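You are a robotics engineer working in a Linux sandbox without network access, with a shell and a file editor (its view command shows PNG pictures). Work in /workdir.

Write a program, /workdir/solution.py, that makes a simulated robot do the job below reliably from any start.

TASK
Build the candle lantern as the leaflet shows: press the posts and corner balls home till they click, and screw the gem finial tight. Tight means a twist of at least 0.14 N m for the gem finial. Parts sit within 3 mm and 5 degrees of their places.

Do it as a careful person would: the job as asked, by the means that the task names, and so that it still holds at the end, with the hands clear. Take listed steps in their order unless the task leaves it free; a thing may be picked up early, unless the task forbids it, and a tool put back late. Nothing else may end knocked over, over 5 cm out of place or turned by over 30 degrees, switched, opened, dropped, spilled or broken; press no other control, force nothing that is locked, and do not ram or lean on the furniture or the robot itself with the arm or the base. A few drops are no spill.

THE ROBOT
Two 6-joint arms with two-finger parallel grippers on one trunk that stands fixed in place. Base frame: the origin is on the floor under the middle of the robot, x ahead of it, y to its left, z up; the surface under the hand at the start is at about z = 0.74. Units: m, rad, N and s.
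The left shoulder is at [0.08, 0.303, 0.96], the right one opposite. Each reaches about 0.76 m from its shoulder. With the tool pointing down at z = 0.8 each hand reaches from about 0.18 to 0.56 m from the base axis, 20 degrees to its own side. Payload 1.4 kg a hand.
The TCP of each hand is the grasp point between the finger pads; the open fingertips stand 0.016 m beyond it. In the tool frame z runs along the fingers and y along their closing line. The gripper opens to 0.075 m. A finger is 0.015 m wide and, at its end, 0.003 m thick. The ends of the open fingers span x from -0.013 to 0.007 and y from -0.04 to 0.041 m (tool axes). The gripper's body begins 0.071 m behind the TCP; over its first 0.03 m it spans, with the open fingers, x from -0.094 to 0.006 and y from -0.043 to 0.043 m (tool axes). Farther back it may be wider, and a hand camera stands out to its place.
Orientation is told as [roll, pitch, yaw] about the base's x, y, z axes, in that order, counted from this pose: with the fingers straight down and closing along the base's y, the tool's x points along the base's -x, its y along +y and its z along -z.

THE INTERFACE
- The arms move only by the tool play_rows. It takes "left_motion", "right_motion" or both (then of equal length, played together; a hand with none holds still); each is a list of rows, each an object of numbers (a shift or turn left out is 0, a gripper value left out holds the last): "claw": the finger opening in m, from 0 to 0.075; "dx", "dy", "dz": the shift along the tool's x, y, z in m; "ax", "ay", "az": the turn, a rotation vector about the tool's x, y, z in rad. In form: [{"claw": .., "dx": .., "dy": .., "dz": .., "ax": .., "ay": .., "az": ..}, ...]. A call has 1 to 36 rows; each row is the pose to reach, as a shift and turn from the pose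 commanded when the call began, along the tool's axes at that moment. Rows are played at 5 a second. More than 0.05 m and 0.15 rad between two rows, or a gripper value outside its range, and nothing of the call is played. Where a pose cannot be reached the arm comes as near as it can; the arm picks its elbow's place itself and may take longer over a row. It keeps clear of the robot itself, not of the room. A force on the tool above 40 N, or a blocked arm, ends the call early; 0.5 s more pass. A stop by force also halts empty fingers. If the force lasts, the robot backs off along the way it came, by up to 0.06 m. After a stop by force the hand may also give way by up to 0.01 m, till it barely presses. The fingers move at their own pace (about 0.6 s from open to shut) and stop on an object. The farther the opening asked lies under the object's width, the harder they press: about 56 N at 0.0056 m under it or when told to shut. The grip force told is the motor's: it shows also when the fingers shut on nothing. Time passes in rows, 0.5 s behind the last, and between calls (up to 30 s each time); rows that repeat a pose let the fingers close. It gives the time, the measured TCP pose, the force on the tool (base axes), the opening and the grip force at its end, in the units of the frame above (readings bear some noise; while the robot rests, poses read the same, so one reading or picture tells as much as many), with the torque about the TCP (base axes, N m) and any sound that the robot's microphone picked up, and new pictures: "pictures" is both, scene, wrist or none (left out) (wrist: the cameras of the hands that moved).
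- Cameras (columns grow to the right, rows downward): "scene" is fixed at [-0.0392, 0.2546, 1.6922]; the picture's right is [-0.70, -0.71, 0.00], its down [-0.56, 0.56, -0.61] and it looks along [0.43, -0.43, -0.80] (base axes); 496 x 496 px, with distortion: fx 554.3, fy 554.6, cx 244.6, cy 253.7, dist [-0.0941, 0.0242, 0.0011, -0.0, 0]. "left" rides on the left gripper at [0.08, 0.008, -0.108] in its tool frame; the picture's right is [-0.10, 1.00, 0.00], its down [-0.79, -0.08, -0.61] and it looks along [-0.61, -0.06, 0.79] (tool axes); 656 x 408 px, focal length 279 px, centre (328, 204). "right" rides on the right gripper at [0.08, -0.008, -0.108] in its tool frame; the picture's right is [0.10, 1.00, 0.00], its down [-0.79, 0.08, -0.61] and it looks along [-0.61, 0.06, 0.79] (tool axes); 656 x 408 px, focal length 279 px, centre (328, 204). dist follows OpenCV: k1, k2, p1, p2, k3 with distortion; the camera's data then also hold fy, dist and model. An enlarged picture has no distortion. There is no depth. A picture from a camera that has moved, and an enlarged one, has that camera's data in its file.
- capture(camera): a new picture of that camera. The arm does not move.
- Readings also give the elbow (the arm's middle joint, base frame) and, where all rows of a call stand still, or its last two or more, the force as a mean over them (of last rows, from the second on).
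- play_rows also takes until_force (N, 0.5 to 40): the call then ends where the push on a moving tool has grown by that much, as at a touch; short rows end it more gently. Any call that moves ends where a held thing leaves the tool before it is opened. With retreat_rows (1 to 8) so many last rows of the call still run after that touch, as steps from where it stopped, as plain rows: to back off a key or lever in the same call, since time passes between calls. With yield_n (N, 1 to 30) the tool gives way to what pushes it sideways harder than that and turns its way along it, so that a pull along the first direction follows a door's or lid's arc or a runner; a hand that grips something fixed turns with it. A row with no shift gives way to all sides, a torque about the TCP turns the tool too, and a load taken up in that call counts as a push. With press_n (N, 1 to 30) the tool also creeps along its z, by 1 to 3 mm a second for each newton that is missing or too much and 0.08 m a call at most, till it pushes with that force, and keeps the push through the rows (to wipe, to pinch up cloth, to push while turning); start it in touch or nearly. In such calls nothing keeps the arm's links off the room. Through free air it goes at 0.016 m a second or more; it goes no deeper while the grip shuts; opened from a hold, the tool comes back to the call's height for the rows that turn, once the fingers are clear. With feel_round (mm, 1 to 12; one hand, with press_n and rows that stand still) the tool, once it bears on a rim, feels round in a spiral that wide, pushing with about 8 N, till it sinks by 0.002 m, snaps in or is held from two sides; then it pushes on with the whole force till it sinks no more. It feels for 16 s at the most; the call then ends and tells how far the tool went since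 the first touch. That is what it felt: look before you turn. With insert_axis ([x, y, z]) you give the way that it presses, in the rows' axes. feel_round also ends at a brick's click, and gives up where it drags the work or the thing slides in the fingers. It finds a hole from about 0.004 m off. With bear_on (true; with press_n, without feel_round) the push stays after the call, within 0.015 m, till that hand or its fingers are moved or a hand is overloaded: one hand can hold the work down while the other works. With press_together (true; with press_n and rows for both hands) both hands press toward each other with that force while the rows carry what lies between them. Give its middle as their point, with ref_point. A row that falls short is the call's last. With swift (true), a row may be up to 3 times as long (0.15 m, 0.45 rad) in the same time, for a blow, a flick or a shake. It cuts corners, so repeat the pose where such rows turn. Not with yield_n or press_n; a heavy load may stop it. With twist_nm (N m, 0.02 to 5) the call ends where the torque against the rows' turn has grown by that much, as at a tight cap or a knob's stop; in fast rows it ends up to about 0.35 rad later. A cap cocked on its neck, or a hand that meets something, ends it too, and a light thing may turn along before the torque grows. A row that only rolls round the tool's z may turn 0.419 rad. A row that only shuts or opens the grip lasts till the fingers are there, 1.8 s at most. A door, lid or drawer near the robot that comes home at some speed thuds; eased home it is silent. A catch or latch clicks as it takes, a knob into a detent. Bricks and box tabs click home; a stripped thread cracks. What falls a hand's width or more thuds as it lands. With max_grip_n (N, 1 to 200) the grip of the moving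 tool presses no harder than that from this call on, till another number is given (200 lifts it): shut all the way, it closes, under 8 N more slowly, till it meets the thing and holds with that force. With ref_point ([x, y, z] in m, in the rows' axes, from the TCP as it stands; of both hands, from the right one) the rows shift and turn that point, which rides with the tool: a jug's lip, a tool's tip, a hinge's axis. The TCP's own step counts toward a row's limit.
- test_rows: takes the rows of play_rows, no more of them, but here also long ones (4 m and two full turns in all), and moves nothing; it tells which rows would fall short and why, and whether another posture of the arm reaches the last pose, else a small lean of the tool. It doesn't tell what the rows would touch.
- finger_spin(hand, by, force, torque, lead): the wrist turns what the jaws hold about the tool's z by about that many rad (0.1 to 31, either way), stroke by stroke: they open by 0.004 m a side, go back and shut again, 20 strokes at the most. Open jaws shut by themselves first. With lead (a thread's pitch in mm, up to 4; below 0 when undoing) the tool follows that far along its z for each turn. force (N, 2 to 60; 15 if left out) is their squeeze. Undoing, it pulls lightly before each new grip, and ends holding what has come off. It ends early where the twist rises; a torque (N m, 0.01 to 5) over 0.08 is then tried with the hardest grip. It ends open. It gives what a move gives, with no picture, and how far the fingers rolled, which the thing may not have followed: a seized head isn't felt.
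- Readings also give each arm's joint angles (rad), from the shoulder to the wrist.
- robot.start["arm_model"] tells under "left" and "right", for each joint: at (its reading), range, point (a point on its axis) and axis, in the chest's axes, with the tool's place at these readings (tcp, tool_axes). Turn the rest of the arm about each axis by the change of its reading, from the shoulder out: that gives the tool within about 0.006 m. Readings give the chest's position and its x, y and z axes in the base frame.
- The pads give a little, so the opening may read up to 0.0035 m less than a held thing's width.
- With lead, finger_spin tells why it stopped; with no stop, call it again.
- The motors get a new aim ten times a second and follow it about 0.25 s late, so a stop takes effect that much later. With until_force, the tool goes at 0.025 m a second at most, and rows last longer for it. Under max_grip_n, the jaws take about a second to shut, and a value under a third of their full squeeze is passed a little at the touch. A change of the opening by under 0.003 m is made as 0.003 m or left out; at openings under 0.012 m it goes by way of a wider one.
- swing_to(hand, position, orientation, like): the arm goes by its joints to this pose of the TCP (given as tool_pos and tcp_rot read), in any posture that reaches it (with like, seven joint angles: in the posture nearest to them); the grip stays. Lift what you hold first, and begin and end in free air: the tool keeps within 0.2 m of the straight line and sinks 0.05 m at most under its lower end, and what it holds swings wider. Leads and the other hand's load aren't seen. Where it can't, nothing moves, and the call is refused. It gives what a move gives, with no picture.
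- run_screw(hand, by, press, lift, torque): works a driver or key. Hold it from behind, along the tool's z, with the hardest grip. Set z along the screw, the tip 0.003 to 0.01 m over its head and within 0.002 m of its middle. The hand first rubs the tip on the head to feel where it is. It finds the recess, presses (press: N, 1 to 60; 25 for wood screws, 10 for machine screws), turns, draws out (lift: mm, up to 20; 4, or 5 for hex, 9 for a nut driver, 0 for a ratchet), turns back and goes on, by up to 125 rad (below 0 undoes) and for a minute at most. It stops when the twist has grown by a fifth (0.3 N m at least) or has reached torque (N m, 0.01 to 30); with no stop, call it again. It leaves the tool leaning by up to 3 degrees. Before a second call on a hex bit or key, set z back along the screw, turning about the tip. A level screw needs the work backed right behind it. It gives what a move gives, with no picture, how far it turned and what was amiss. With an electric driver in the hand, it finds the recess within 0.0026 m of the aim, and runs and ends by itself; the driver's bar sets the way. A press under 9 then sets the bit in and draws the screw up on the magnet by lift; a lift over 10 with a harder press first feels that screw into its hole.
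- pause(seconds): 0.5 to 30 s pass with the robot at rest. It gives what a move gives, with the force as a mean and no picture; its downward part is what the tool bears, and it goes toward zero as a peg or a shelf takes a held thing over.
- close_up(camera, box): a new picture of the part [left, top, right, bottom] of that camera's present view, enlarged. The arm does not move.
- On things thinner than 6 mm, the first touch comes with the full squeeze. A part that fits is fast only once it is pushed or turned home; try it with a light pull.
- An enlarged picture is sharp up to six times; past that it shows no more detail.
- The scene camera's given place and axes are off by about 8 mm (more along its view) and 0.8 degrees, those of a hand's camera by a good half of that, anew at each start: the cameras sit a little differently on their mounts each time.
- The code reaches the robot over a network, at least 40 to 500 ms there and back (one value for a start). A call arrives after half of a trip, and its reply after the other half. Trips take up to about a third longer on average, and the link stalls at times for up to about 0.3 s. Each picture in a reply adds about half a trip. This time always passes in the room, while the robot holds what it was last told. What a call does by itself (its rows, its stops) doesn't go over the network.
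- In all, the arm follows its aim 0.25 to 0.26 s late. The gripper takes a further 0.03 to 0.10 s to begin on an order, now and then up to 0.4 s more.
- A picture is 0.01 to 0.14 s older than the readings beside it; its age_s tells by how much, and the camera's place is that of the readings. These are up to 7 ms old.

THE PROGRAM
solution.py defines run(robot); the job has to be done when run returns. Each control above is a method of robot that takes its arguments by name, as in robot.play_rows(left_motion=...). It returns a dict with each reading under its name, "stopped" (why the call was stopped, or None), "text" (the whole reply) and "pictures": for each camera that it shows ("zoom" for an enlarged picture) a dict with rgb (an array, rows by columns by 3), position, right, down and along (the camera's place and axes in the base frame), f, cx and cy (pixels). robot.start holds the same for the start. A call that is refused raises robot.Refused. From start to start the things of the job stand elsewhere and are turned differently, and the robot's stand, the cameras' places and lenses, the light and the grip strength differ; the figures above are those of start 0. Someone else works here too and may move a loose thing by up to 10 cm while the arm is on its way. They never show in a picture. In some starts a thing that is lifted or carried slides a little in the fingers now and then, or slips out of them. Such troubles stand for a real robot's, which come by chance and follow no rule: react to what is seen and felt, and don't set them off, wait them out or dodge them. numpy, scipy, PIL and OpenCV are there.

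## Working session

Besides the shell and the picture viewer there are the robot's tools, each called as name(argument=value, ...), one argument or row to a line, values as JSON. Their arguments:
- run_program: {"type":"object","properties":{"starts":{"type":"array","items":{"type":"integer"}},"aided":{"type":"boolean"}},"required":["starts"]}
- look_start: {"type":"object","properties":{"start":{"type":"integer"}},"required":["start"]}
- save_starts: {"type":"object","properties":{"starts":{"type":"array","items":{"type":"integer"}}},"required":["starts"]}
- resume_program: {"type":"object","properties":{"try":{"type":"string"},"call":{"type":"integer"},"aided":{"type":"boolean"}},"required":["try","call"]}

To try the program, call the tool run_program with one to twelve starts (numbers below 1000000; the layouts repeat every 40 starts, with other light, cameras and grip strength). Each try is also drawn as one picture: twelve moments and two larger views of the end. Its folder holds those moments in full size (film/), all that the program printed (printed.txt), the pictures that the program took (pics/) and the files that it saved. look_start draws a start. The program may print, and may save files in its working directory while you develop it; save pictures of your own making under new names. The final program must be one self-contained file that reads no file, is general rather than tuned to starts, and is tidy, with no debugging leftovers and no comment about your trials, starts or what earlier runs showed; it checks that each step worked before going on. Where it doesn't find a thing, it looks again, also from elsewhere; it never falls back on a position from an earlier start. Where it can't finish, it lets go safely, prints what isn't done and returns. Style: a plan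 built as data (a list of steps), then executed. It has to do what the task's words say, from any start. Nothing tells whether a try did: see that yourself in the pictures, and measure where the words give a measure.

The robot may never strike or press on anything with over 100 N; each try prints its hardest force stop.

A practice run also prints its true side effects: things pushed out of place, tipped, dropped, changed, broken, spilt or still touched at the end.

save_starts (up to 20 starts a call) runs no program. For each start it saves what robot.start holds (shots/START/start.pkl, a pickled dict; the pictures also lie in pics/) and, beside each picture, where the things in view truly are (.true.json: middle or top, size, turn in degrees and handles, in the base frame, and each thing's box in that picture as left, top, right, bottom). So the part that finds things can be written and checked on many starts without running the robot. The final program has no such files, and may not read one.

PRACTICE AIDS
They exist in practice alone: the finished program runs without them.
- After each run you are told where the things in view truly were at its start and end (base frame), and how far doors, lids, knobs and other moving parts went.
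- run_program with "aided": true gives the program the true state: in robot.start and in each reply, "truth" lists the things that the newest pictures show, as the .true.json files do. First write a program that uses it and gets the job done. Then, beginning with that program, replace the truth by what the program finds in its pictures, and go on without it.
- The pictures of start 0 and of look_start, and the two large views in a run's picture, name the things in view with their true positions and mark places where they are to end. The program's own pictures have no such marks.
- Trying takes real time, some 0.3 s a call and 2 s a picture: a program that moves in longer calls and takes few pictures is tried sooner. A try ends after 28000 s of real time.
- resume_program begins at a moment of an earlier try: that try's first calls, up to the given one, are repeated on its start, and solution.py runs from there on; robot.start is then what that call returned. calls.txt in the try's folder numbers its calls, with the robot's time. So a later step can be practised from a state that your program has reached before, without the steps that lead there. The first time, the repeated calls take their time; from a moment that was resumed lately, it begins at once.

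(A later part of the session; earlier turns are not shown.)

View /workdir/tmp/a.png

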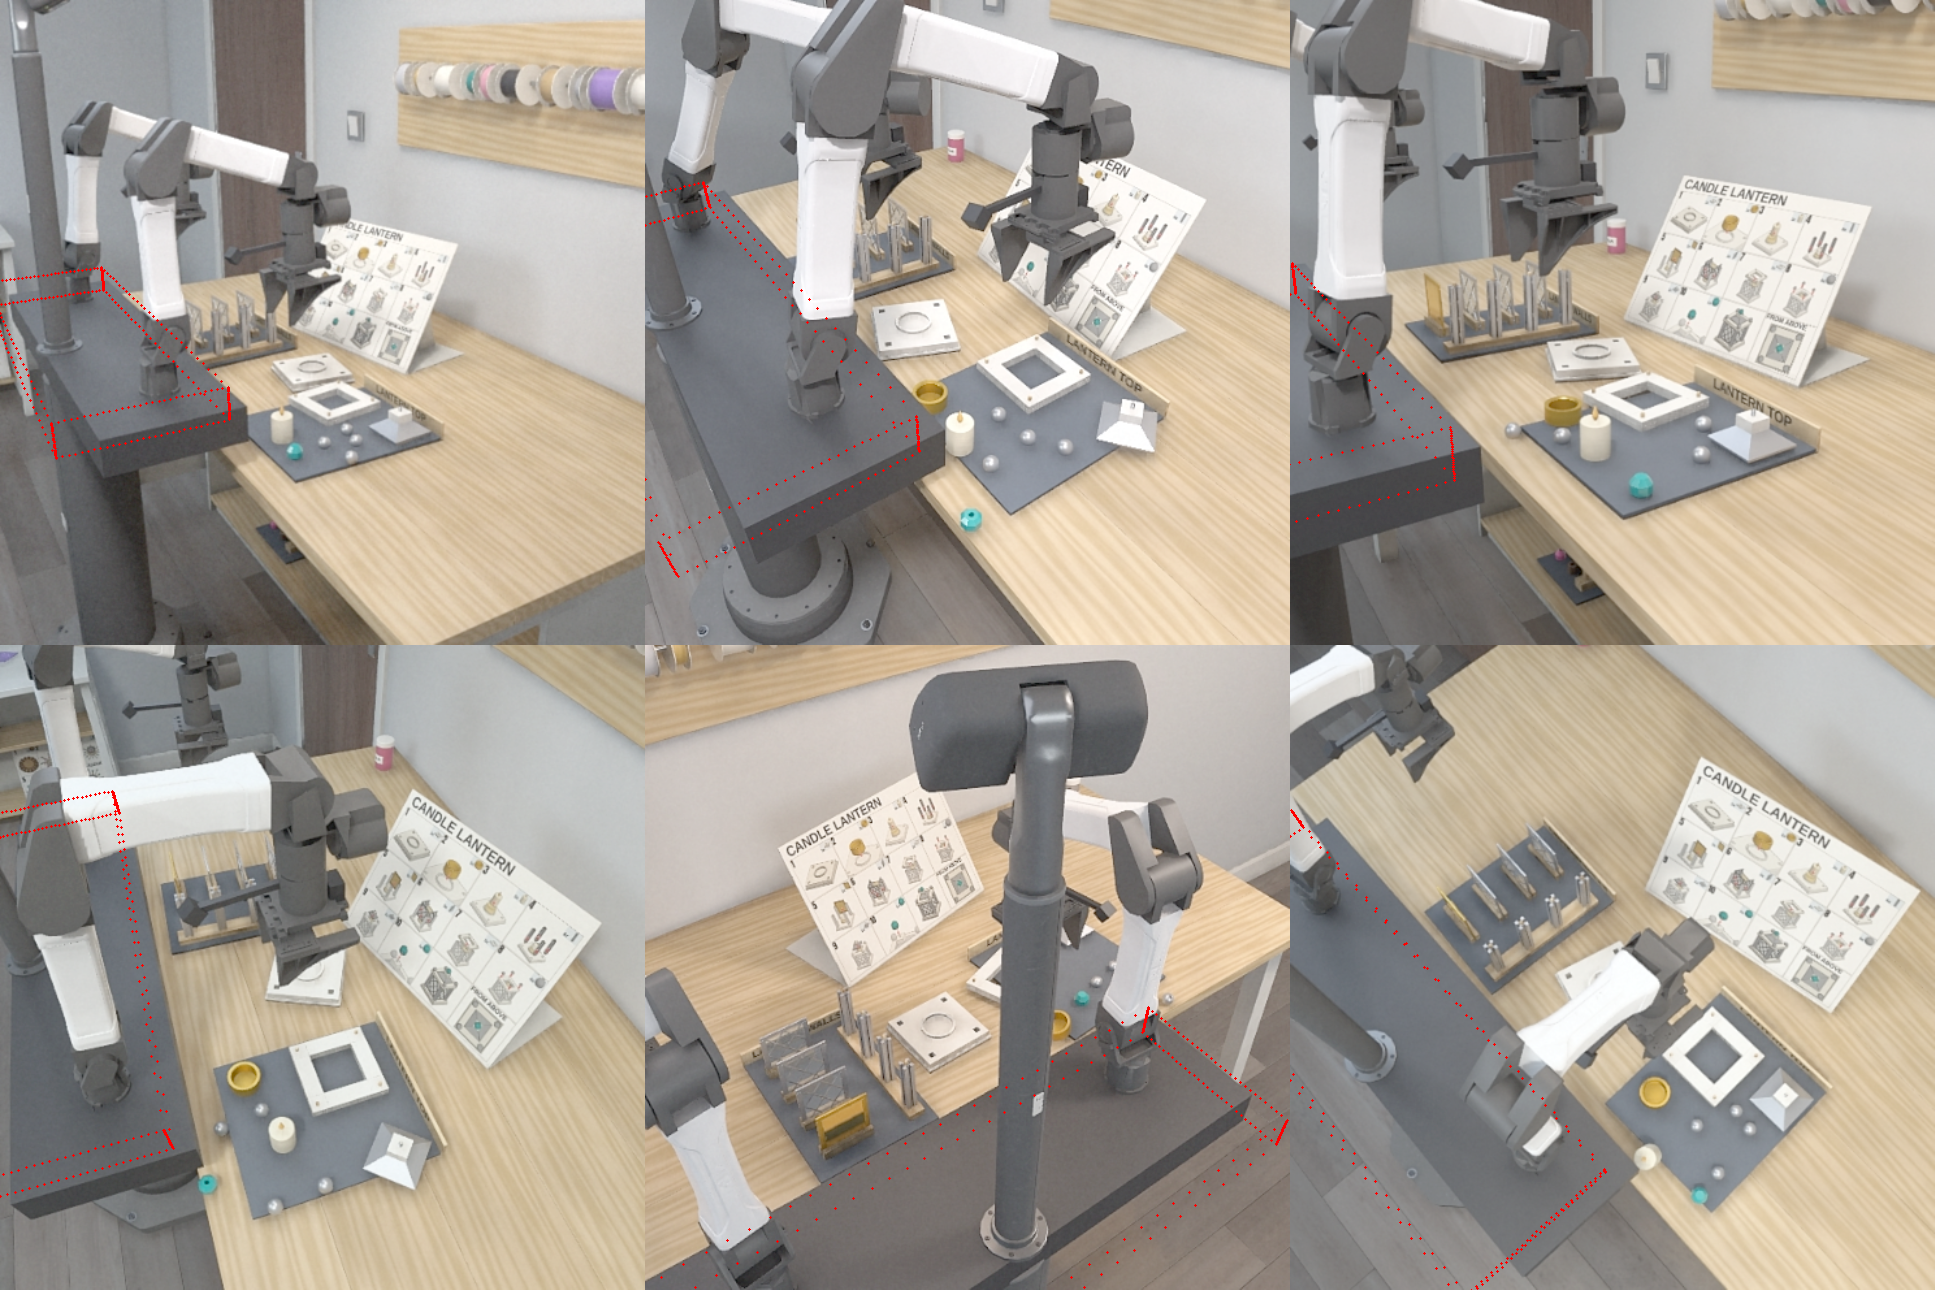

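```bash
cd /workdir; cat > dev/plat2.py <<'EOF'
import pickle,numpy as np,cv2,json
np.set_printoptions(suppress=True,precision=3)
def P(s):return pickle.load(open(f'shots/{s}/start.pkl','rb'))['pictures']['scene']
def ray(p,uv):
    K=np.array([[p['f'],0,p['cx']],[0,p.get('fy',p['f']),p['cy']],[0,0,1]])
    n=cv2.undistortPoints(np.array([[uv]],float),K,np.array(p.get('dist',np.zeros(5)),float))[0,0]
    d=n[0]*p['right']+n[1]*p['down']+p['along'];return p['position'],d/np.linalg.norm(d)
def tri(obs):
    A=0;b=0
    for s,uv in obs:
        o,d=ray(P(s),np.array(uv)/1.3);M=np.eye(3)-np.outer(d,d);A=A+M;b=b+M@o
    return np.linalg.solve(A,b)
print(tri([(5,(246,406)),(10,(299,436)),(18,(189,468)),(9,(197,511)),(15,(348,526))]))
print(tri([(5,(102,447)),(10,(100,532)),(9,(13,558)),(15,(229,627))]))
print(tri([(5,(247,433)),(10,(300,465)),(18,(192,502))]))
# leaflet corners: TL,TR,BR,BL in the montage pixels
L={1:[(291,73),(438,174),(374,252),(253,163)],2:[(277,53),(451,138),(376,241),(241,157)],4:[(39,133),(209,72),(240,179),(91,247)],8:[(253,71),(391,143),(348,229),(226,165)],12:[(149,95),(317,105),(303,204),(155,194)],13:[(42,111),(205,72),(223,165),(79,201)],14:[(111,59),(311,70),(297,184),(129,176)],16:[(95,135),(262,83),(279,176),(134,229)],0:[(82,150),(220,44),(272,164),(160,272)],11:[(-1,146),(169,48),(222,179),(69,279)]}
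for s,c in L.items():
    p=P(s);B=[]
    for uv in c[2:]:
        o,d=ray(p,uv);B.append(o+d*(0.74-o[2])/d[2])
    w=B[0]-B[1];w/=np.linalg.norm(w);Tp=[]
    for uv,b in ((c[1],B[0]),(c[0],B[1])):
        o,d=ray(p,uv);Tp.append(o+d*((b-o)@w)/(d@w))
    posts=np.array([t['centre'] for t in json.load(open(f'shots/{s}/pics/000_scene.true.json'))['things'] if 'post' in t['name']])
    m=posts.mean(0)*[1,1,0]
    print(s,'posts',m[:2],'BR',(B[0]-m)[:2],'BL',(B[1]-m)[:2],'TR',Tp[0]-m,'TL',Tp[1]-m)
EOF
python3 dev/plat2.py
```

```text
[ 0.156 -0.447  0.862]
[-0.077 -0.438  0.853]
[ 0.151 -0.44   0.815]
1 posts [ 0.469 -0.05 ] BR [ 0.238 -0.348] BL [0.189 0.08 ] TR [ 0.449 -0.324  0.899] TL [0.328 0.096 1.006]
2 posts [0.433 0.065] BR [ 0.281 -0.444] BL [ 0.245 -0.031] TR [ 0.49  -0.426  0.963] TL [ 0.387 -0.019  1.009]
4 posts [ 0.437 -0.033] BR [ 0.227 -0.374] BL [0.341 0.037] TR [ 0.376 -0.415  1.002] TL [ 0.761 -0.079  0.699]
8 posts [0.499 0.211] BR [ 0.217 -0.356] BL [0.273 0.053] TR [ 0.312 -0.369  1.072] TL [0.426 0.032 1.009]
12 posts [0.487 0.007] BR [ 0.249 -0.39 ] BL [0.222 0.043] TR [ 0.407 -0.38   0.987] TL [0.4   0.054 0.962]
13 posts [0.485 0.053] BR [ 0.209 -0.308] BL [0.35  0.096] TR [ 0.346 -0.356  1.003] TL [0.51  0.04  0.968]
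14 posts [0.49  0.317] BR [ 0.165 -0.328] BL [0.254 0.091] TR [ 0.332 -0.363  0.978] TL [0.423 0.055 0.986]
16 posts [ 0.44  -0.001] BR [ 0.204 -0.319] BL [0.236 0.109] TR [ 0.348 -0.33   0.988] TL [0.405 0.097 0.972]
0 posts [ 0.398 -0.04 ] BR [ 0.228 -0.461] BL [ 0.169 -0.056] TR [ 0.379 -0.44   1.015] TL [ 0.322 -0.034  1.   ]
11 posts [ 0.428 -0.042] BR [ 0.304 -0.304] BL [0.266 0.118] TR [ 0.457 -0.291  1.016] TL [0.374 0.127 1.019]
```

```bash
cd /workdir
mkdir -p src; cat > src/a_geom.py <<'EOF'
import itertools
import math

import cv2
import numpy as np
from scipy.spatial import ConvexHull
from scipy.spatial.transform import Rotation

# ---------------------------------------------------------------------------
# Poses
# ---------------------------------------------------------------------------

MM = 0.001
DEG = math.pi / 180
UP = np.array([0.0, 0.0, 1.0])
FINGERS_DOWN = np.diag([-1.0, 1.0, -1.0])


def unit(v):
    v = np.asarray(v, float)
    return v / np.maximum(np.linalg.norm(v, axis=-1, keepdims=True), 1e-12)


def turn(vector):
    return cv2.Rodrigues(np.asarray(vector, float))[0]


def turn_of(R):
    return Rotation.from_matrix(R).as_rotvec()


def pose(p=(0, 0, 0), R=None):
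    T = np.eye(4)
    T[:3, 3] = p
    if R is not None:
        T[:3, :3] = R
    return T


def yawed(angle):
    return pose(R=turn(UP * angle))


def inv(T):
    return pose(-T[:3, :3].T @ T[:3, 3], T[:3, :3].T)


def moved(T, points):
    return np.asarray(points, float) @ T[:3, :3].T + T[:3, 3]


def raised(T, height):
    return pose(UP * height) @ T


def nudged(T, step):
    """T shifted by step[:3] and turned by step[3:] about its own origin, in the outer axes."""
    return pose(T[:3, 3] + step[:3], turn(step[3:]) @ T[:3, :3])


def gap(A, B):
    """The step that nudges B onto A."""
    return np.r_[A[:3, 3] - B[:3, 3], turn_of(A[:3, :3] @ B[:3, :3].T)]


def cross_matrix(v):
    return np.array([[0, -v[2], v[1]], [v[2], 0, -v[0]], [-v[1], v[0], 0]])


def yaw_of(T):
    return math.atan2(T[1, 0] - T[0, 1], T[0, 0] + T[1, 1])


def tilt_of(T):
    return math.acos(np.clip(T[2, 2], -1, 1))


def tool_pose(p, yaw=0.0, tilt=0.0, lean=0.0):
    """Fingers down, then leant about the finger width, tilted away from the camera, and yawed."""
    return pose(p, turn([0, 0, yaw]) @ turn([0, -tilt, 0]) @ turn([lean, 0, 0]) @ FINGERS_DOWN)


def spread(shift, angle):
    """A pose covariance from standard deviations."""
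    return np.diag(np.r_[np.broadcast_to(shift, 3), np.broadcast_to(angle, 3)] ** 2)
EOF
cat > src/b_shape.py <<'EOF'


# ---------------------------------------------------------------------------
# Shapes: edges for the cameras, convex solids for occlusion and clearance
# ---------------------------------------------------------------------------

def hull_planes(corners):
    planes = ConvexHull(corners).equations
    return planes[np.unique(np.round(planes, 5), axis=0, return_index=True)[1]]


def box_corners(x, y, z):
    return np.array(list(itertools.product(x, y, z)), float)


class Shape:
    """Built from profiles given in mm as (half width, height, weight of that rim), bottom to top
    along the outside; a rim of weight 0 is not looked for."""

    def __init__(self, spacing=2.0):
        self.spacing = spacing
        self.marks = np.zeros((0, 14))
        self.cones, self.spheres, self.solids, self.corners = [], [], [], []

    def line(self, a, b, normal_a, normal_b, weight=1.0, dark=0):
        """dark: +1 if the side of normal_b looks darker than that of normal_a, -1 if lighter."""
        a, b = np.array(a, float), np.array(b, float)
        length = np.linalg.norm(b - a)
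        count = max(1, round(length / self.spacing))
        share = weight * min(1.0, length / count / self.spacing)
        tangent = unit(b - a)
        if np.dot(np.cross(normal_a, normal_b), tangent) < 0:
            tangent = -tangent
        rest = np.r_[tangent, unit(normal_a), unit(normal_b), share, dark]
        if weight > 0:
            at = a + np.outer((np.arange(count) + 0.5) / count, b - a)
            self.marks = np.vstack([self.marks, np.c_[at * MM, np.tile(rest, (count, 1))]])
        return self

    def lathe(self, profile, sides=0, at=(0, 0), ribs=1.0, stretch=(1, 1), dark=0, phase=0.5):
        """A body of revolution (sides=0) or a prism with that many sides."""
        count = sides or max(12, round(2 * math.pi * max(p[0] for p in profile) / self.spacing))
        angles = (np.arange(count + 1) + phase) * 2 * math.pi / count
        ring = np.c_[np.cos(angles), np.sin(angles)]
        faces = unit(ring[1:] + ring[:-1])
        ring = ring / math.cos(math.pi / count) * stretch
        slopes = [unit([q[1] - p[1], p[0] - q[0]]) for p, q in zip(profile, profile[1:])]

        def corner(level, k):
            return np.r_[at + ring[k] * profile[level][0], profile[level][1]]

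        def normal(level, k):
            return np.r_[faces[k % count] * slopes[level][0], slopes[level][1]]

        for level, k in itertools.product(range(1, len(profile) - 1), range(count)):
            self.line(corner(level, k), corner(level, k + 1), normal(level - 1, k), normal(level, k),
                      profile[level][2], dark)
        for level, (p, q) in enumerate(zip(profile, profile[1:])):
            if p[1] == q[1] or not ribs:
                continue
            if sides:
                for k in range(count):
                    self.line(corner(level, k), corner(level + 1, k), normal(level, k - 1), normal(level, k), ribs)
            elif q[1] > p[1]:
                self.cones.append((np.array(at) * MM, np.array([p[:2], q[:2]]) * MM, ribs))
        return self

    def solid(self, corners):
        corners = np.array(corners, float) * MM
        self.solids.append(hull_planes(corners))
        self.corners.append(corners)
        return self

    def block(self, profile, sides=12, at=(0, 0), phase=0.5):
        angles = (np.arange(sides) + phase) * 2 * math.pi / sides
        ring = np.c_[np.cos(angles), np.sin(angles)] / (math.cos(math.pi / sides) if sides < 12 else 1)
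        return self.solid([np.r_[at + r * point, z] for r, z in profile for point in ring])

    def edges(self, eye):
        """Points, tangents, weights and dark sides of the edges turned towards an eye (own frame)."""
        m = self.marks
        sight = unit(eye - m[:, :3])
        facing_a, facing_b = (m[:, 6:9] * sight).sum(1), (m[:, 9:12] * sight).sum(1)
        keep = np.maximum(facing_a, facing_b) > 0.02
        sliver = (np.minimum(facing_a, facing_b) > 0) & (np.minimum(facing_a, facing_b) < 0.08)
        found = [np.c_[m[:, :6], m[:, 12] * np.where(sliver, 0.3, 1), m[:, 13]][keep]]
        for at, ((r0, z0), (r1, z1)), weight in self.cones:
            out, up = unit([z1 - z0, r0 - r1])
            flat = eye[:2] - at
            cosine = (out * r0 - up * (eye[2] - z0)) / (out * np.linalg.norm(flat) + 1e-12)
            if abs(cosine) < 0.95:
                count = max(1, round((z1 - z0) / MM / self.spacing))
                for side in (1, -1):
                    angle = math.atan2(flat[1], flat[0]) + side * math.acos(cosine)
                    way = np.array([math.cos(angle), math.sin(angle)])
                    a, b = np.r_[at + r0 * way, z0], np.r_[at + r1 * way, z1]
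                    points = a + np.outer((np.arange(count) + 0.5) / count, b - a)
                    found.append(np.c_[points, np.tile(np.r_[unit(b - a), weight, 0], (count, 1))])
        for radius, cut in self.spheres:
            distance = np.linalg.norm(eye)
            a = unit(np.cross(eye, np.eye(3)[np.argmin(np.abs(eye))]))
            b = np.cross(eye / distance, a)
            angles = np.linspace(0, 2 * math.pi, 72, endpoint=False)[:, None]
            rim = np.cos(angles) * a + np.sin(angles) * b
            points = eye * (radius / distance) ** 2 + rim * radius * math.sqrt(1 - (radius / distance) ** 2)
            found.append(np.c_[points, np.cross(eye / distance, rim), np.ones(72), np.zeros(72)][points[:, 2] > cut])
        found = np.vstack(found)
        return found[:, :3], found[:, 3:6], found[:, 6], found[:, 7]

    def hides(self, eye, points, margin=-0.25 * MM):
        """Which points lie behind or inside the solids, grown by the margin (own frame)."""
        hidden = np.zeros(len(points), bool)
        for planes in self.solids:
            at_eye = planes[:, :3] @ eye + planes[:, 3] - margin
            at_point = points @ planes[:, :3].T + planes[:, 3] - margin
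            crossing = at_eye / np.where(at_eye == at_point, 1e-12, at_eye - at_point)
            enter = np.where((at_eye > 0) & (at_point <= 0), crossing, 0).max(1)
            leave = np.where((at_eye <= 0) & (at_point > 0), crossing, 1).min(1)
            hidden |= (enter < leave) & ~((at_eye > 0) & (at_point > 0)).any(1)
        return hidden

    def distance(self, points):
        """A lower bound of each point's distance to the solids, negative inside (own frame)."""
        return np.min([(points @ planes[:, :3].T + planes[:, 3]).max(1) for planes in self.solids], axis=0)
EOF
python3 - <<'EOF'
import cv2,numpy as np
d='/workdir/runs/004_start0/pics/'
def crop(n,box,z):
    im=cv2.imread(d+n)[box[1]:box[3],box[0]:box[2]]
    im=(255*(im/255.)**0.7).astype(np.uint8)
    return cv2.resize(im,None,fx=z,fy=z,interpolation=cv2.INTER_CUBIC)
a=crop('066_zoom.png',(150,120,350,320),3);b=crop('011_zoom.png',(50,30,250,230),3);c=crop('072_zoom.png',(230,220,430,408),3)
c=cv2.copyMakeBorder(c,0,600-c.shape[0],0,0,0)
cv2.imwrite('/workdir/tmp/a.png',np.hstack([a,b,c]))
EOF
```

```text
(no output)
```

View /workdir/tmp/a.png

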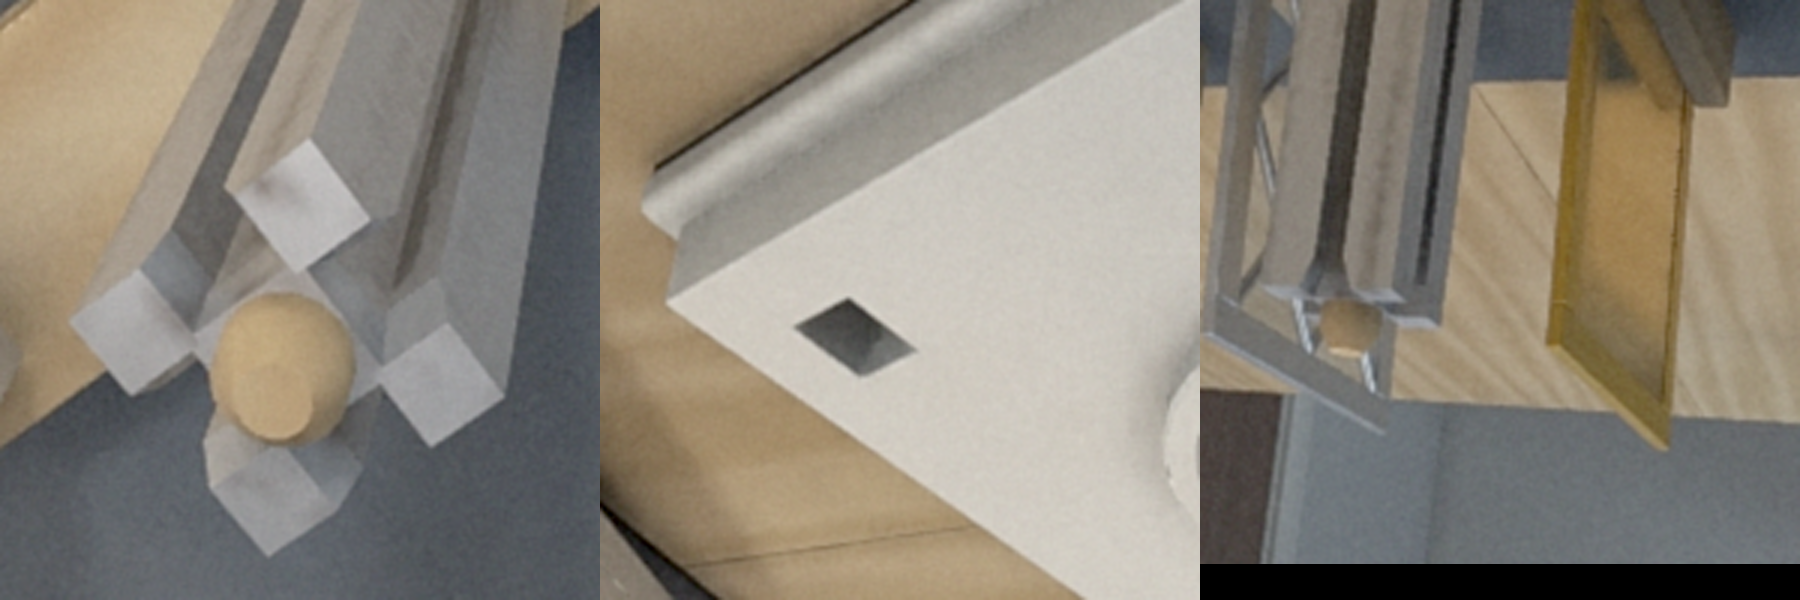

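```bash
cd /workdir; cat > src/d_vision.py <<'EOF'


# ---------------------------------------------------------------------------
# Pictures and the fitting of shapes to them
# ---------------------------------------------------------------------------

DIRECTIONS = 12


class Picture:
    """One picture with its pinhole data and the edge maps derived from it."""

    def __init__(self, data):
        self.rgb = np.asarray(data["rgb"], np.float32)
        self.height, self.width = self.rgb.shape[:2]
        self.f, self.centre = data["f"], np.array([data["cx"], data["cy"]]) - 0.5
        axes = np.array([data["right"], data["down"], data["along"]]).T
        self.read_pose = pose(data["position"], Rotation.from_matrix(axes).as_matrix())
        self.soft = cv2.GaussianBlur(self.rgb, (0, 0), 0.8)
        wide = cv2.GaussianBlur(self.rgb, (0, 0), 1.2)
        self.slopes = [cv2.Sobel(wide, cv2.CV_32F, 1 - k, k) / 8 for k in (0, 1)]
        steepness = np.sqrt((self.slopes[0] ** 2 + self.slopes[1] ** 2).mean(2))
        self.floor = float(np.clip(2.2 * np.median(steepness), 1.5, 4.0))
        self.maps = {}

    def project(self, points):
        return points[..., :2] / np.maximum(points[..., 2:], 1e-3) * self.f + self.centre

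    def rays(self, pixels):
        flat = (np.asarray(pixels, float) - self.centre) / self.f
        return unit(np.concatenate([flat, np.ones(flat.shape[:-1] + (1,))], -1))

    def shows(self, points, border=3):
        u, v = np.moveaxis(self.project(points), -1, 0)
        return ((points[..., 2] > 0.03) & (u > border) & (v > border)
                & (u < self.width - 1 - border) & (v < self.height - 1 - border))

    def sample(self, pixels):
        pixels = np.asarray(pixels, np.float32)
        return cv2.remap(self.soft, pixels.reshape(len(pixels), -1, 2), None, cv2.INTER_LINEAR,
                         borderMode=cv2.BORDER_REPLICATE).reshape(pixels.shape[:-1] + (3,))

    def edge_maps(self, slack):
        """Per direction, how well an edge within about slack pixels stands out from its surroundings."""
        if 0 not in self.maps:
            xx, yy, xy = ((a * b).mean(2) for a, b in ((self.slopes[0],) * 2, (self.slopes[1],) * 2, self.slopes))
            root = np.sqrt((xx - yy) ** 2 + 4 * xy ** 2)
            strength = root / (root + self.floor ** 2)
            angle = np.arctan2(2 * xy, xx - yy)
            self.maps[0] = np.array([strength * np.maximum(np.cos(angle - 2 * math.pi * k / DIRECTIONS), 0) ** 4
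                                     for k in range(DIRECTIONS)], np.float32)
        if slack not in self.maps:
            disc = cv2.getStructuringElement(cv2.MORPH_ELLIPSE, (2 * (slack // 2) + 1,) * 2)
            near = [cv2.GaussianBlur(cv2.dilate(m, disc), (0, 0), 0.5 * slack) for m in self.maps[0]]
            self.maps[slack] = np.array([m - 0.5 * cv2.blur(m, (8 * slack + 15,) * 2) for m in near])
        return self.maps[slack]

    def edge_score(self, slack, pixels, directions):
        u, v = np.rint(pixels[..., 0]).astype(np.int32), np.rint(pixels[..., 1]).astype(np.int32)
        inside = (u >= 0) & (v >= 0) & (u < self.width) & (v < self.height)
        index = (directions * self.height + v) * self.width + u
        return self.edge_maps(slack).take(index, mode="clip") * inside


def direction_bins(normals):
    return np.rint(np.arctan2(normals[..., 1], normals[..., 0]) * DIRECTIONS / math.pi).astype(np.int32) % DIRECTIONS


class Outline:
    """The edges of a shape at pose T that a camera can see, as they would lie in a picture."""

    def __init__(self, picture, camera, shape, T, screens=(), limit=500):
        self.picture = picture
        eye, to_camera = camera[:3, 3], inv(camera)
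        own_eye = moved(inv(T), eye)
        points, tangents, weights, dark = shape.edges(own_eye)
        self.whole = weights.sum()
        keep = np.flatnonzero(picture.shows(moved(to_camera @ T, points), 5))
        keep = keep[~shape.hides(own_eye, points[keep])]
        for screen, place, margin in screens:
            keep = keep[~screen.hides(moved(inv(place), eye), moved(inv(place) @ T, points[keep]), margin)]
        self.seen = weights[keep].sum()
        if len(keep) > limit:
            keep = keep[np.linspace(0, len(keep) - 1, limit).astype(int)]
        self.points, self.weights, self.dark = points[keep], weights[keep], dark[keep]
        world = moved(T, self.points)
        c = moved(to_camera, world)
        self.pixels = picture.project(c)
        lens = np.zeros((len(c), 2, 3))
        lens[:, 0, 0] = lens[:, 1, 1] = 1
        lens[:, :, 2] = -c[:, :2] / c[:, 2:]
        self.scale = picture.f / c[:, 2]
        lens = lens * self.scale[:, None, None] @ to_camera[:3, :3]
        self.flow = np.concatenate([lens, np.cross((world - T[:3, 3])[:, None], lens)], 2)
        along = np.einsum("nij,nj->ni", lens, tangents[keep] @ T[:3, :3].T)
        self.weights = self.weights * np.clip(1.5 * np.linalg.norm(along, axis=1) / self.scale, 0, 1)
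        self.along = unit(along)
        self.normals = self.along[:, ::-1] * [1, -1]
        self.jacobian = np.einsum("ni,nij->nj", self.normals, self.flow)

    def candidates(self, reach):
        """Offsets and strengths of the picture's edges on a line across each point."""
        steps = np.arange(-reach - 2, reach + 3.0)
        pixels = (self.pixels[:, None, None] + steps[:, None, None] * self.normals[:, None, None]
                  + np.array([-2.0, 0, 2])[:, None] * self.along[:, None, None])
        colours = self.picture.sample(pixels)
        across = (colours[:, 2:] - colours[:, :-2]).mean(2) / 2
        lengthwise = (colours[:, 1:-1, 2] - colours[:, 1:-1, 0]) / 4
        steep = np.sqrt((across ** 2).mean(2))
        left, mid, right = steep[:, :-2], steep[:, 1:-1], steep[:, 2:]
        offsets = steps[2:-2] + np.clip(0.5 * (left - right) / np.minimum(left - 2 * mid + right, -1e-6), -0.5, 0.5)
        strength = mid ** 2 / (mid ** 2 + self.picture.floor ** 2 + 6 * (lengthwise[:, 1:-1] ** 2).mean(2))
        wrong_side = self.dark[:, None] * across[:, 1:-1].sum(2) > 0
        strength = strength * ((mid > left) & (mid >= right)) * np.where(wrong_side, 0.15, 1)
        return offsets, strength * (0.6 + 0.4 * mid / (mid.max(1, keepdims=True) + 1e-6))


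class Fit:
    """A fitted pose; info is what the pictures alone tell about it, around the point T nudged by pull."""

    def __init__(self, T, info=None, pull=None, support=0.0, seen=0.0, score=-1.0):
        self.T, self.info, self.pull, self.support, self.seen, self.score = T, info, pull, support, seen, score


def rough_steps(outlines, cov, wanted):
    """The few most promising steps from the outlines' pose, by a coarse-to-fine random search."""
    flow = np.concatenate([o.flow for o in outlines])
    values, vectors = np.linalg.eigh(cov)
    root = vectors * np.sqrt(np.maximum(values, 0))
    _, travel, axes = np.linalg.svd((flow @ root).reshape(-1, 6) / math.sqrt(len(flow)), full_matrices=False)
    root = root @ axes.T
    slack = 2
    while np.prod(np.maximum(2.2 * travel / slack, 1)) > 3000:
        slack *= 2
    rng = np.random.default_rng(0)
    cells = np.prod(np.maximum(2.2 * travel / slack, 1))
    draws = rng.normal(size=(int(200 + 3 * cells), 6)) * np.where(travel > slack / 3, 1.25, 0)
    draws[0] = 0
    while True:
        score = 0
        for o in outlines:
            shifts = (draws @ (o.flow @ root).reshape(-1, 6).T).astype(np.float32).reshape(len(draws), -1, 2)
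            score = score + o.picture.edge_score(slack, o.pixels + shifts, direction_bins(o.normals)) @ o.weights
        score = score / sum(o.weights.sum() for o in outlines) - 0.004 * (draws ** 2).sum(1)
        draws, best = draws[np.argsort(-score)], []
        while len(draws) and len(best) < (wanted if slack == 1 else 12):
            best.append(draws[0])
            draws = draws[np.linalg.norm((draws - draws[0]) * travel, axis=1) > max(2.5, slack)]
        if slack == 1:
            return [root @ z for z in best]
        jitter = rng.normal(size=(150, 1, 6)) * np.minimum(0.45 * slack / np.maximum(travel, 1e-9), 0.8)
        jitter[0] = 0
        draws, slack = (np.array(best) + jitter).reshape(-1, 6), slack // 2


def refine(pictures, camera, shape, start, prior, cov, screens):
    """Pulls the shape's edges onto the pictures' edges, from a start within a few pixels."""
    T, stiffness = start, np.linalg.inv(cov)
    for widths in ((2.0, 1.6, 1.3, 1.0), (1.0, 0.8, 0.8, 0.8)):
        outlines = [o for o in (Outline(p, camera, shape, T, screens) for p in pictures) if len(o.points) > 3]
        if not outlines:
            return Fit(T)
        offsets, strength = (np.concatenate(part) for part in zip(*(o.candidates(6) for o in outlines)))
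        jacobian, weights, scale = (np.concatenate([getattr(o, name) for o in outlines])
                                    for name in ("jacobian", "weights", "scale"))
        variance = (0.4 ** 2 + (0.08 * MM * scale) ** 2) * max(4, weights.sum() / 30)
        step, away = np.zeros(6), gap(T, prior)
        for width in widths:
            misfit = offsets - (jacobian @ step)[:, None]
            match = strength * np.exp(-0.5 * misfit ** 2 / (width ** 2 + (0.1 * MM * scale[:, None]) ** 2))
            share = match / (match.sum(1, keepdims=True) + 0.15)
            trust = weights * share.sum(1) / variance
            target = (share * offsets).sum(1) / np.maximum(share.sum(1), 1e-9)
            info, pull = jacobian.T * trust @ jacobian, jacobian.T @ (trust * target)
            step = np.linalg.solve(info + stiffness, pull - stiffness @ away)
        T = nudged(T, step)
    support = weights @ match.max(1) / weights.sum()
    away = gap(T, prior)
    seen = min(1.0, sum(o.seen for o in outlines) / outlines[0].whole)
    return Fit(T, info, pull - info @ step, support, seen, support - 0.004 * away @ stiffness @ away)


def fit_shape(pictures, camera, shape, T, cov, screens=(), tries=3):
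    """The pose near T (covariance cov) at which the shape explains the pictures best."""
    outlines = [o for o in (Outline(p, camera, shape, T, screens, 200) for p in pictures) if len(o.points) > 3]
    if not outlines:
        return Fit(T)
    fits = [refine(pictures, camera, shape, nudged(T, step), T, cov, screens)
            for step in rough_steps(outlines, cov, tries)]
    return max(fits, key=lambda fit: fit.score)
EOF
cat > dev/geo0.py <<'EOF'
# parametric shapes for measuring
CORN=[(1,1),(-1,1),(-1,-1),(1,-1)]
PAR=dict(
 plinth=dict(b=70,zb=6,h=66,zt=22,ro=31,ri=27,zr=26,s=52,sw=5.3),
 frame=dict(o=64,i=36,zt=14,s=52,pr=3,pz=20.5,pr2=2,pz2=22),
 roof=dict(b=40,zb=3,c=12,zc=29,zt=43,sr=3,sz=52),
 cup=dict(ro=26,ri=21,zt=24),
 candle=dict(r=19,zt=49,fr=4,fz=55,ft=67),
 ball=dict(r=11.5,cut=8.5,hr=4),
 finial=dict(r0=7.4,r1=13,z1=7,r2=13,z2=16,r3=6.5,z3=24),
 post=dict(h=9,g=2,g2=4,zf=94,zt=98,dr=3.5,dz=103,dr2=2,dz2=105,pw=5,pz=-10,pw2=3.5,pz2=-12),
 pane=dict(w=44,t=1.5,h=98))
def make(kind,**k):
    p=type('P',(),{**PAR[kind],**k})
    s=Shape()
    if kind=='plinth':
        s.lathe([(0,1,0),(p.b,1,.2),(p.b,p.zb,.5),(p.h,p.zb,0),(p.h,p.zt,1),(0,p.zt,0)],4,ribs=.5)
        s.lathe([(p.h,p.zt,0),(p.ro,p.zt,.2),(p.ro,p.zr,.6),(p.ri,p.zr,.6),(p.ri,p.zt,0)],ribs=0)
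        for c in CORN:s.lathe([(9,p.zt,0),(p.sw,p.zt,2),(p.sw,10,0)],4,np.array(c)*p.s,ribs=0,dark=1)
        s.block([(p.h,0),(p.h,p.zt)],4).block([(p.b,0),(p.b,p.zb)],4)
    if kind=='frame':
        s.lathe([(p.i,p.zt,0),(p.i,0,.3),(p.o,0,.5),(p.o,p.zt,1),(p.i,p.zt,1),(p.i,0,0)],4,ribs=.5)
        for n,c in enumerate(CORN):
            s.lathe([(9,p.zt,0),(p.pr,p.zt,1),(p.pr,p.pz,0),(p.pr2,p.pz2,1),(0,p.pz2,0)],0,np.array(c)*p.s)
            s.solid(box_corners((p.i,p.o),(-p.o,p.o),(0,p.zt))@turn(UP*n*math.pi/2))
    if kind=='roof':
        s.lathe([(0,0,0),(p.b,0,.3),(p.b,p.zb,1),(p.c,p.zc,.7),(p.c,p.zt,1),(0,p.zt,0)],4)
        s.lathe([(9,p.zt,0),(p.sr,p.zt,1),(p.sr,p.sz,0),(2,p.sz+1,.5),(0,p.sz+1,0)])
        s.block([(p.b,0),(p.b,p.zb),(p.c,p.zc)],4).block([(p.c,p.zc),(p.c,p.zt)],4)
    if kind=='cup':
        s.lathe([(0,0,0),(p.ro,0,.7),(p.ro,p.zt,1),(p.ri,p.zt,1),(p.ri,4,0)]).block([(p.ro,0),(p.ro,p.zt)])
    if kind=='candle':
        s.lathe([(0,0,0),(p.r,0,1),(p.r,p.zt,1),(0,p.zt,0)]).block([(p.r,0),(p.r,p.zt)])
        s.lathe([(1.5,p.zt+1,0),(p.fr,p.fz,0),(0.7,p.ft,0)])
    if kind=='ball':
        s.spheres.append((p.r*MM,-p.cut*MM))
    if kind=='finial':
        pr=[(0,0,0),(p.r0,0,1),(p.r1,p.z1,1),(p.r2,p.z2,1),(p.r3,p.z3,1),(0,p.z3,0)]
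        s.lathe(pr,8,phase=0).block([q[:2] for q in pr[1:-1]],8,phase=0)
    if kind=='post':
        for n in range(4):
            R=turn(UP*n*math.pi/2);X,Y,Z=R.T
            def L(a,b,na,nb,w=1,d=0):s.line(R@a,R@b,na,nb,w,d)
            L([p.h,p.h,0],[p.h,p.h,p.zt],X,Y)
            for u,v,U,V in(([1,0,0],[0,1,0],X,Y),([0,1,0],[1,0,0],Y,X)):
                u=np.array(u);v=np.array(v)
                L(u*p.h+v*p.g,u*p.h+v*p.g+UP*p.zf,U,-V,.7)
                L(u*p.h+v*p.g+UP*p.zf,u*p.h+v*p.g2+UP*p.zt,U,-V+UP/2,1)
                L(u*p.h+v*p.g2+UP*p.zt,(u+v)*p.h+UP*p.zt,U,UP,2)
                L(u*p.h+v*p.g2+UP*p.zt,(u+v)*p.g2+UP*p.zt,UP,-V+UP/2,2)
                L(u*p.h+v*p.g,(u+v)*p.h,U,-UP,2)
            s.solid(np.vstack([box_corners((p.g,p.h),(p.g,p.h),(0,p.zf)),box_corners((p.g2,p.h),(p.g2,p.h),(p.zt,))])@R.T)
        s.lathe([(9,p.zt,0),(p.dr,p.zt,1),(p.dr,p.dz,0),(p.dr2,p.dz2,1),(0,p.dz2,0)]).block([(p.dr,p.zt),(p.dr,p.dz),(p.dr2,p.dz2)])
        s.lathe([(0,p.pz2,0),(p.pw2,p.pz2,1),(p.pw,p.pz,1),(p.pw,0,0)],4).block([(4,0),(4,p.zt)],4)
    if kind=='pane':
        s.lathe([(0,0,0),(1,0,1),(1,p.h,1),(0,p.h,0)],4,stretch=(p.w,p.t)).solid(box_corners((-p.w,p.w),(-p.t,p.t),(0,p.h)))
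    return s
def draw(pic,camera,items,z=1,gamma=0.8):
    im=(255*(pic.rgb[:,:,::-1]/255.)**gamma).astype(np.uint8)
    im=cv2.resize(im,None,fx=z,fy=z,interpolation=cv2.INTER_CUBIC)
    for it in items:
        shape,T,col=it[:3]
        o=Outline(pic,camera,shape,T,it[3] if len(it)>3 else (),2000)
        for u in o.pixels:cv2.circle(im,tuple(np.int32(((u+.5)*z-.5)*16)),10,col,-1,cv2.LINE_AA,4)
    return im
def grid(ims,cols):
    h=max(i.shape[0] for i in ims);w=max(i.shape[1] for i in ims)
    ims=[cv2.copyMakeBorder(i,0,h-i.shape[0],0,w-i.shape[1],0) for i in ims]
    while len(ims)%cols:ims.append(np.zeros_like(ims[0]))
    return np.vstack([np.hstack(ims[i:i+cols]) for i in range(0,len(ims),cols)])
def cam_cov(camera,T,shift,angle):
    A=np.eye(6);A[:3,3:]=-cross_matrix(T[:3,3]-camera[:3,3])
    return A@spread(shift,angle)@A.T
np.set_printoptions(suppress=True,linewidth=200,precision=3)
EOF
cat > dev/t1.py <<'EOF'
import pickle,time
for f in('src/a_geom.py','src/b_shape.py','src/d_vision.py','dev/geo0.py'):exec(open(f).read())
L=[e for e in pickle.load(open('runs/004_start0/log.pkl','rb'))['log'] if 'pic' in e]
TR=dict(plinth=([.487,-.206,.74],-164),frame=([.437,-.395,.748],-15),roof=([.483,-.562,.748],-90),candle=([.289,-.499,.748],0),cup=([.275,-.359,.748],0),ball=([.246,-.549,.7505],0),finial=([.298,-.585,.748],-90),post=([.296,-.044,.762],-88),pane=([.289,.076,.748],-88))
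ims=[]
for n,e in enumerate(L[1::2]):
    k=e['tag'];pic=Picture(e['pic']);cam=pic.read_pose
    T=pose(TR[k][0] if n<13 else [.493,.084,.748])@yawed(TR[k][1]*DEG);s=make(k)
    t=time.time()
    f=fit_shape([pic],cam,s,T,cam_cov(cam,T,5*MM,2.5*DEG)+spread(1*MM,1*DEG))
    E=T@inv(f.T)@cam;g=gap(E,cam)
    print(k,f'{time.time()-t:.2f}s sup {f.support:.2f} seen {f.seen:.2f}',g[:3]/MM,g[3:]/DEG,pic.floor)
    ims.append(draw(pic,cam,[(s,f.T,(0,0,255))]))
cv2.imwrite('tmp/a.png',grid(ims,3))
EOF
python3 dev/t1.py
```

```text
plinth 0.41s sup 0.54 seen 0.84 [-0.615  5.796 -2.918] [-1.165 -1.45  -0.49 ] 2.1266188621520996
plinth 0.28s sup 0.49 seen 0.79 [2.524 5.562 1.962] [-0.415 -1.518 -0.657] 2.3216893672943115
frame 0.29s sup 0.49 seen 0.85 [ 3.432 -1.646 -4.528] [-0.091 -0.381  0.358] 1.5317904949188232
frame 0.33s sup 0.59 seen 0.91 [1.26  3.888 0.432] [-1.185 -0.465 -0.593] 1.9571893215179443
roof 0.33s sup 0.44 seen 0.88 [  2.596   3.465 -10.789] [-1.386 -0.129 -0.238] 1.5675923824310303
roof 0.34s sup 0.47 seen 0.89 [-3.977  4.951  1.743] [-0.52  -0.904 -0.736] 2.116626262664795
candle 0.23s sup 0.54 seen 1.00 [ 2.204 -3.746  4.925] [-0.175  0.394 -0.239] 1.5731042623519897
cup 0.31s sup 0.87 seen 1.00 [ 3.179  0.283 -2.966] [-1.15  -0.302  0.119] 1.5
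ball 0.21s sup 0.74 seen 1.00 [ 0.593 -1.897 -6.106] [-1.498  0.668 -0.352] 1.8041034936904907
finial 0.24s sup 0.43 seen 1.00 [ -1.431   2.375 -11.455] [-3.786 -2.11  -1.08 ] 1.5
post 0.33s sup 0.64 seen 0.83 [-4.983  9.466 -6.655] [-0.545 -2.31  -0.696] 1.6375399827957153
post 0.25s sup 0.68 seen 0.83 [-3.926  8.444 -1.749] [ 0.055 -2.101 -0.84 ] 2.515737295150757
pane 0.26s sup 0.74 seen 1.00 [ 4.803 -3.891 12.144] [1.899 4.173 1.613] 1.7669346332550049
pane 0.25s sup 0.57 seen 1.00 [ 5.438 -1.52   7.554] [-0.77   3.222  0.501] 2.8600881099700928
```

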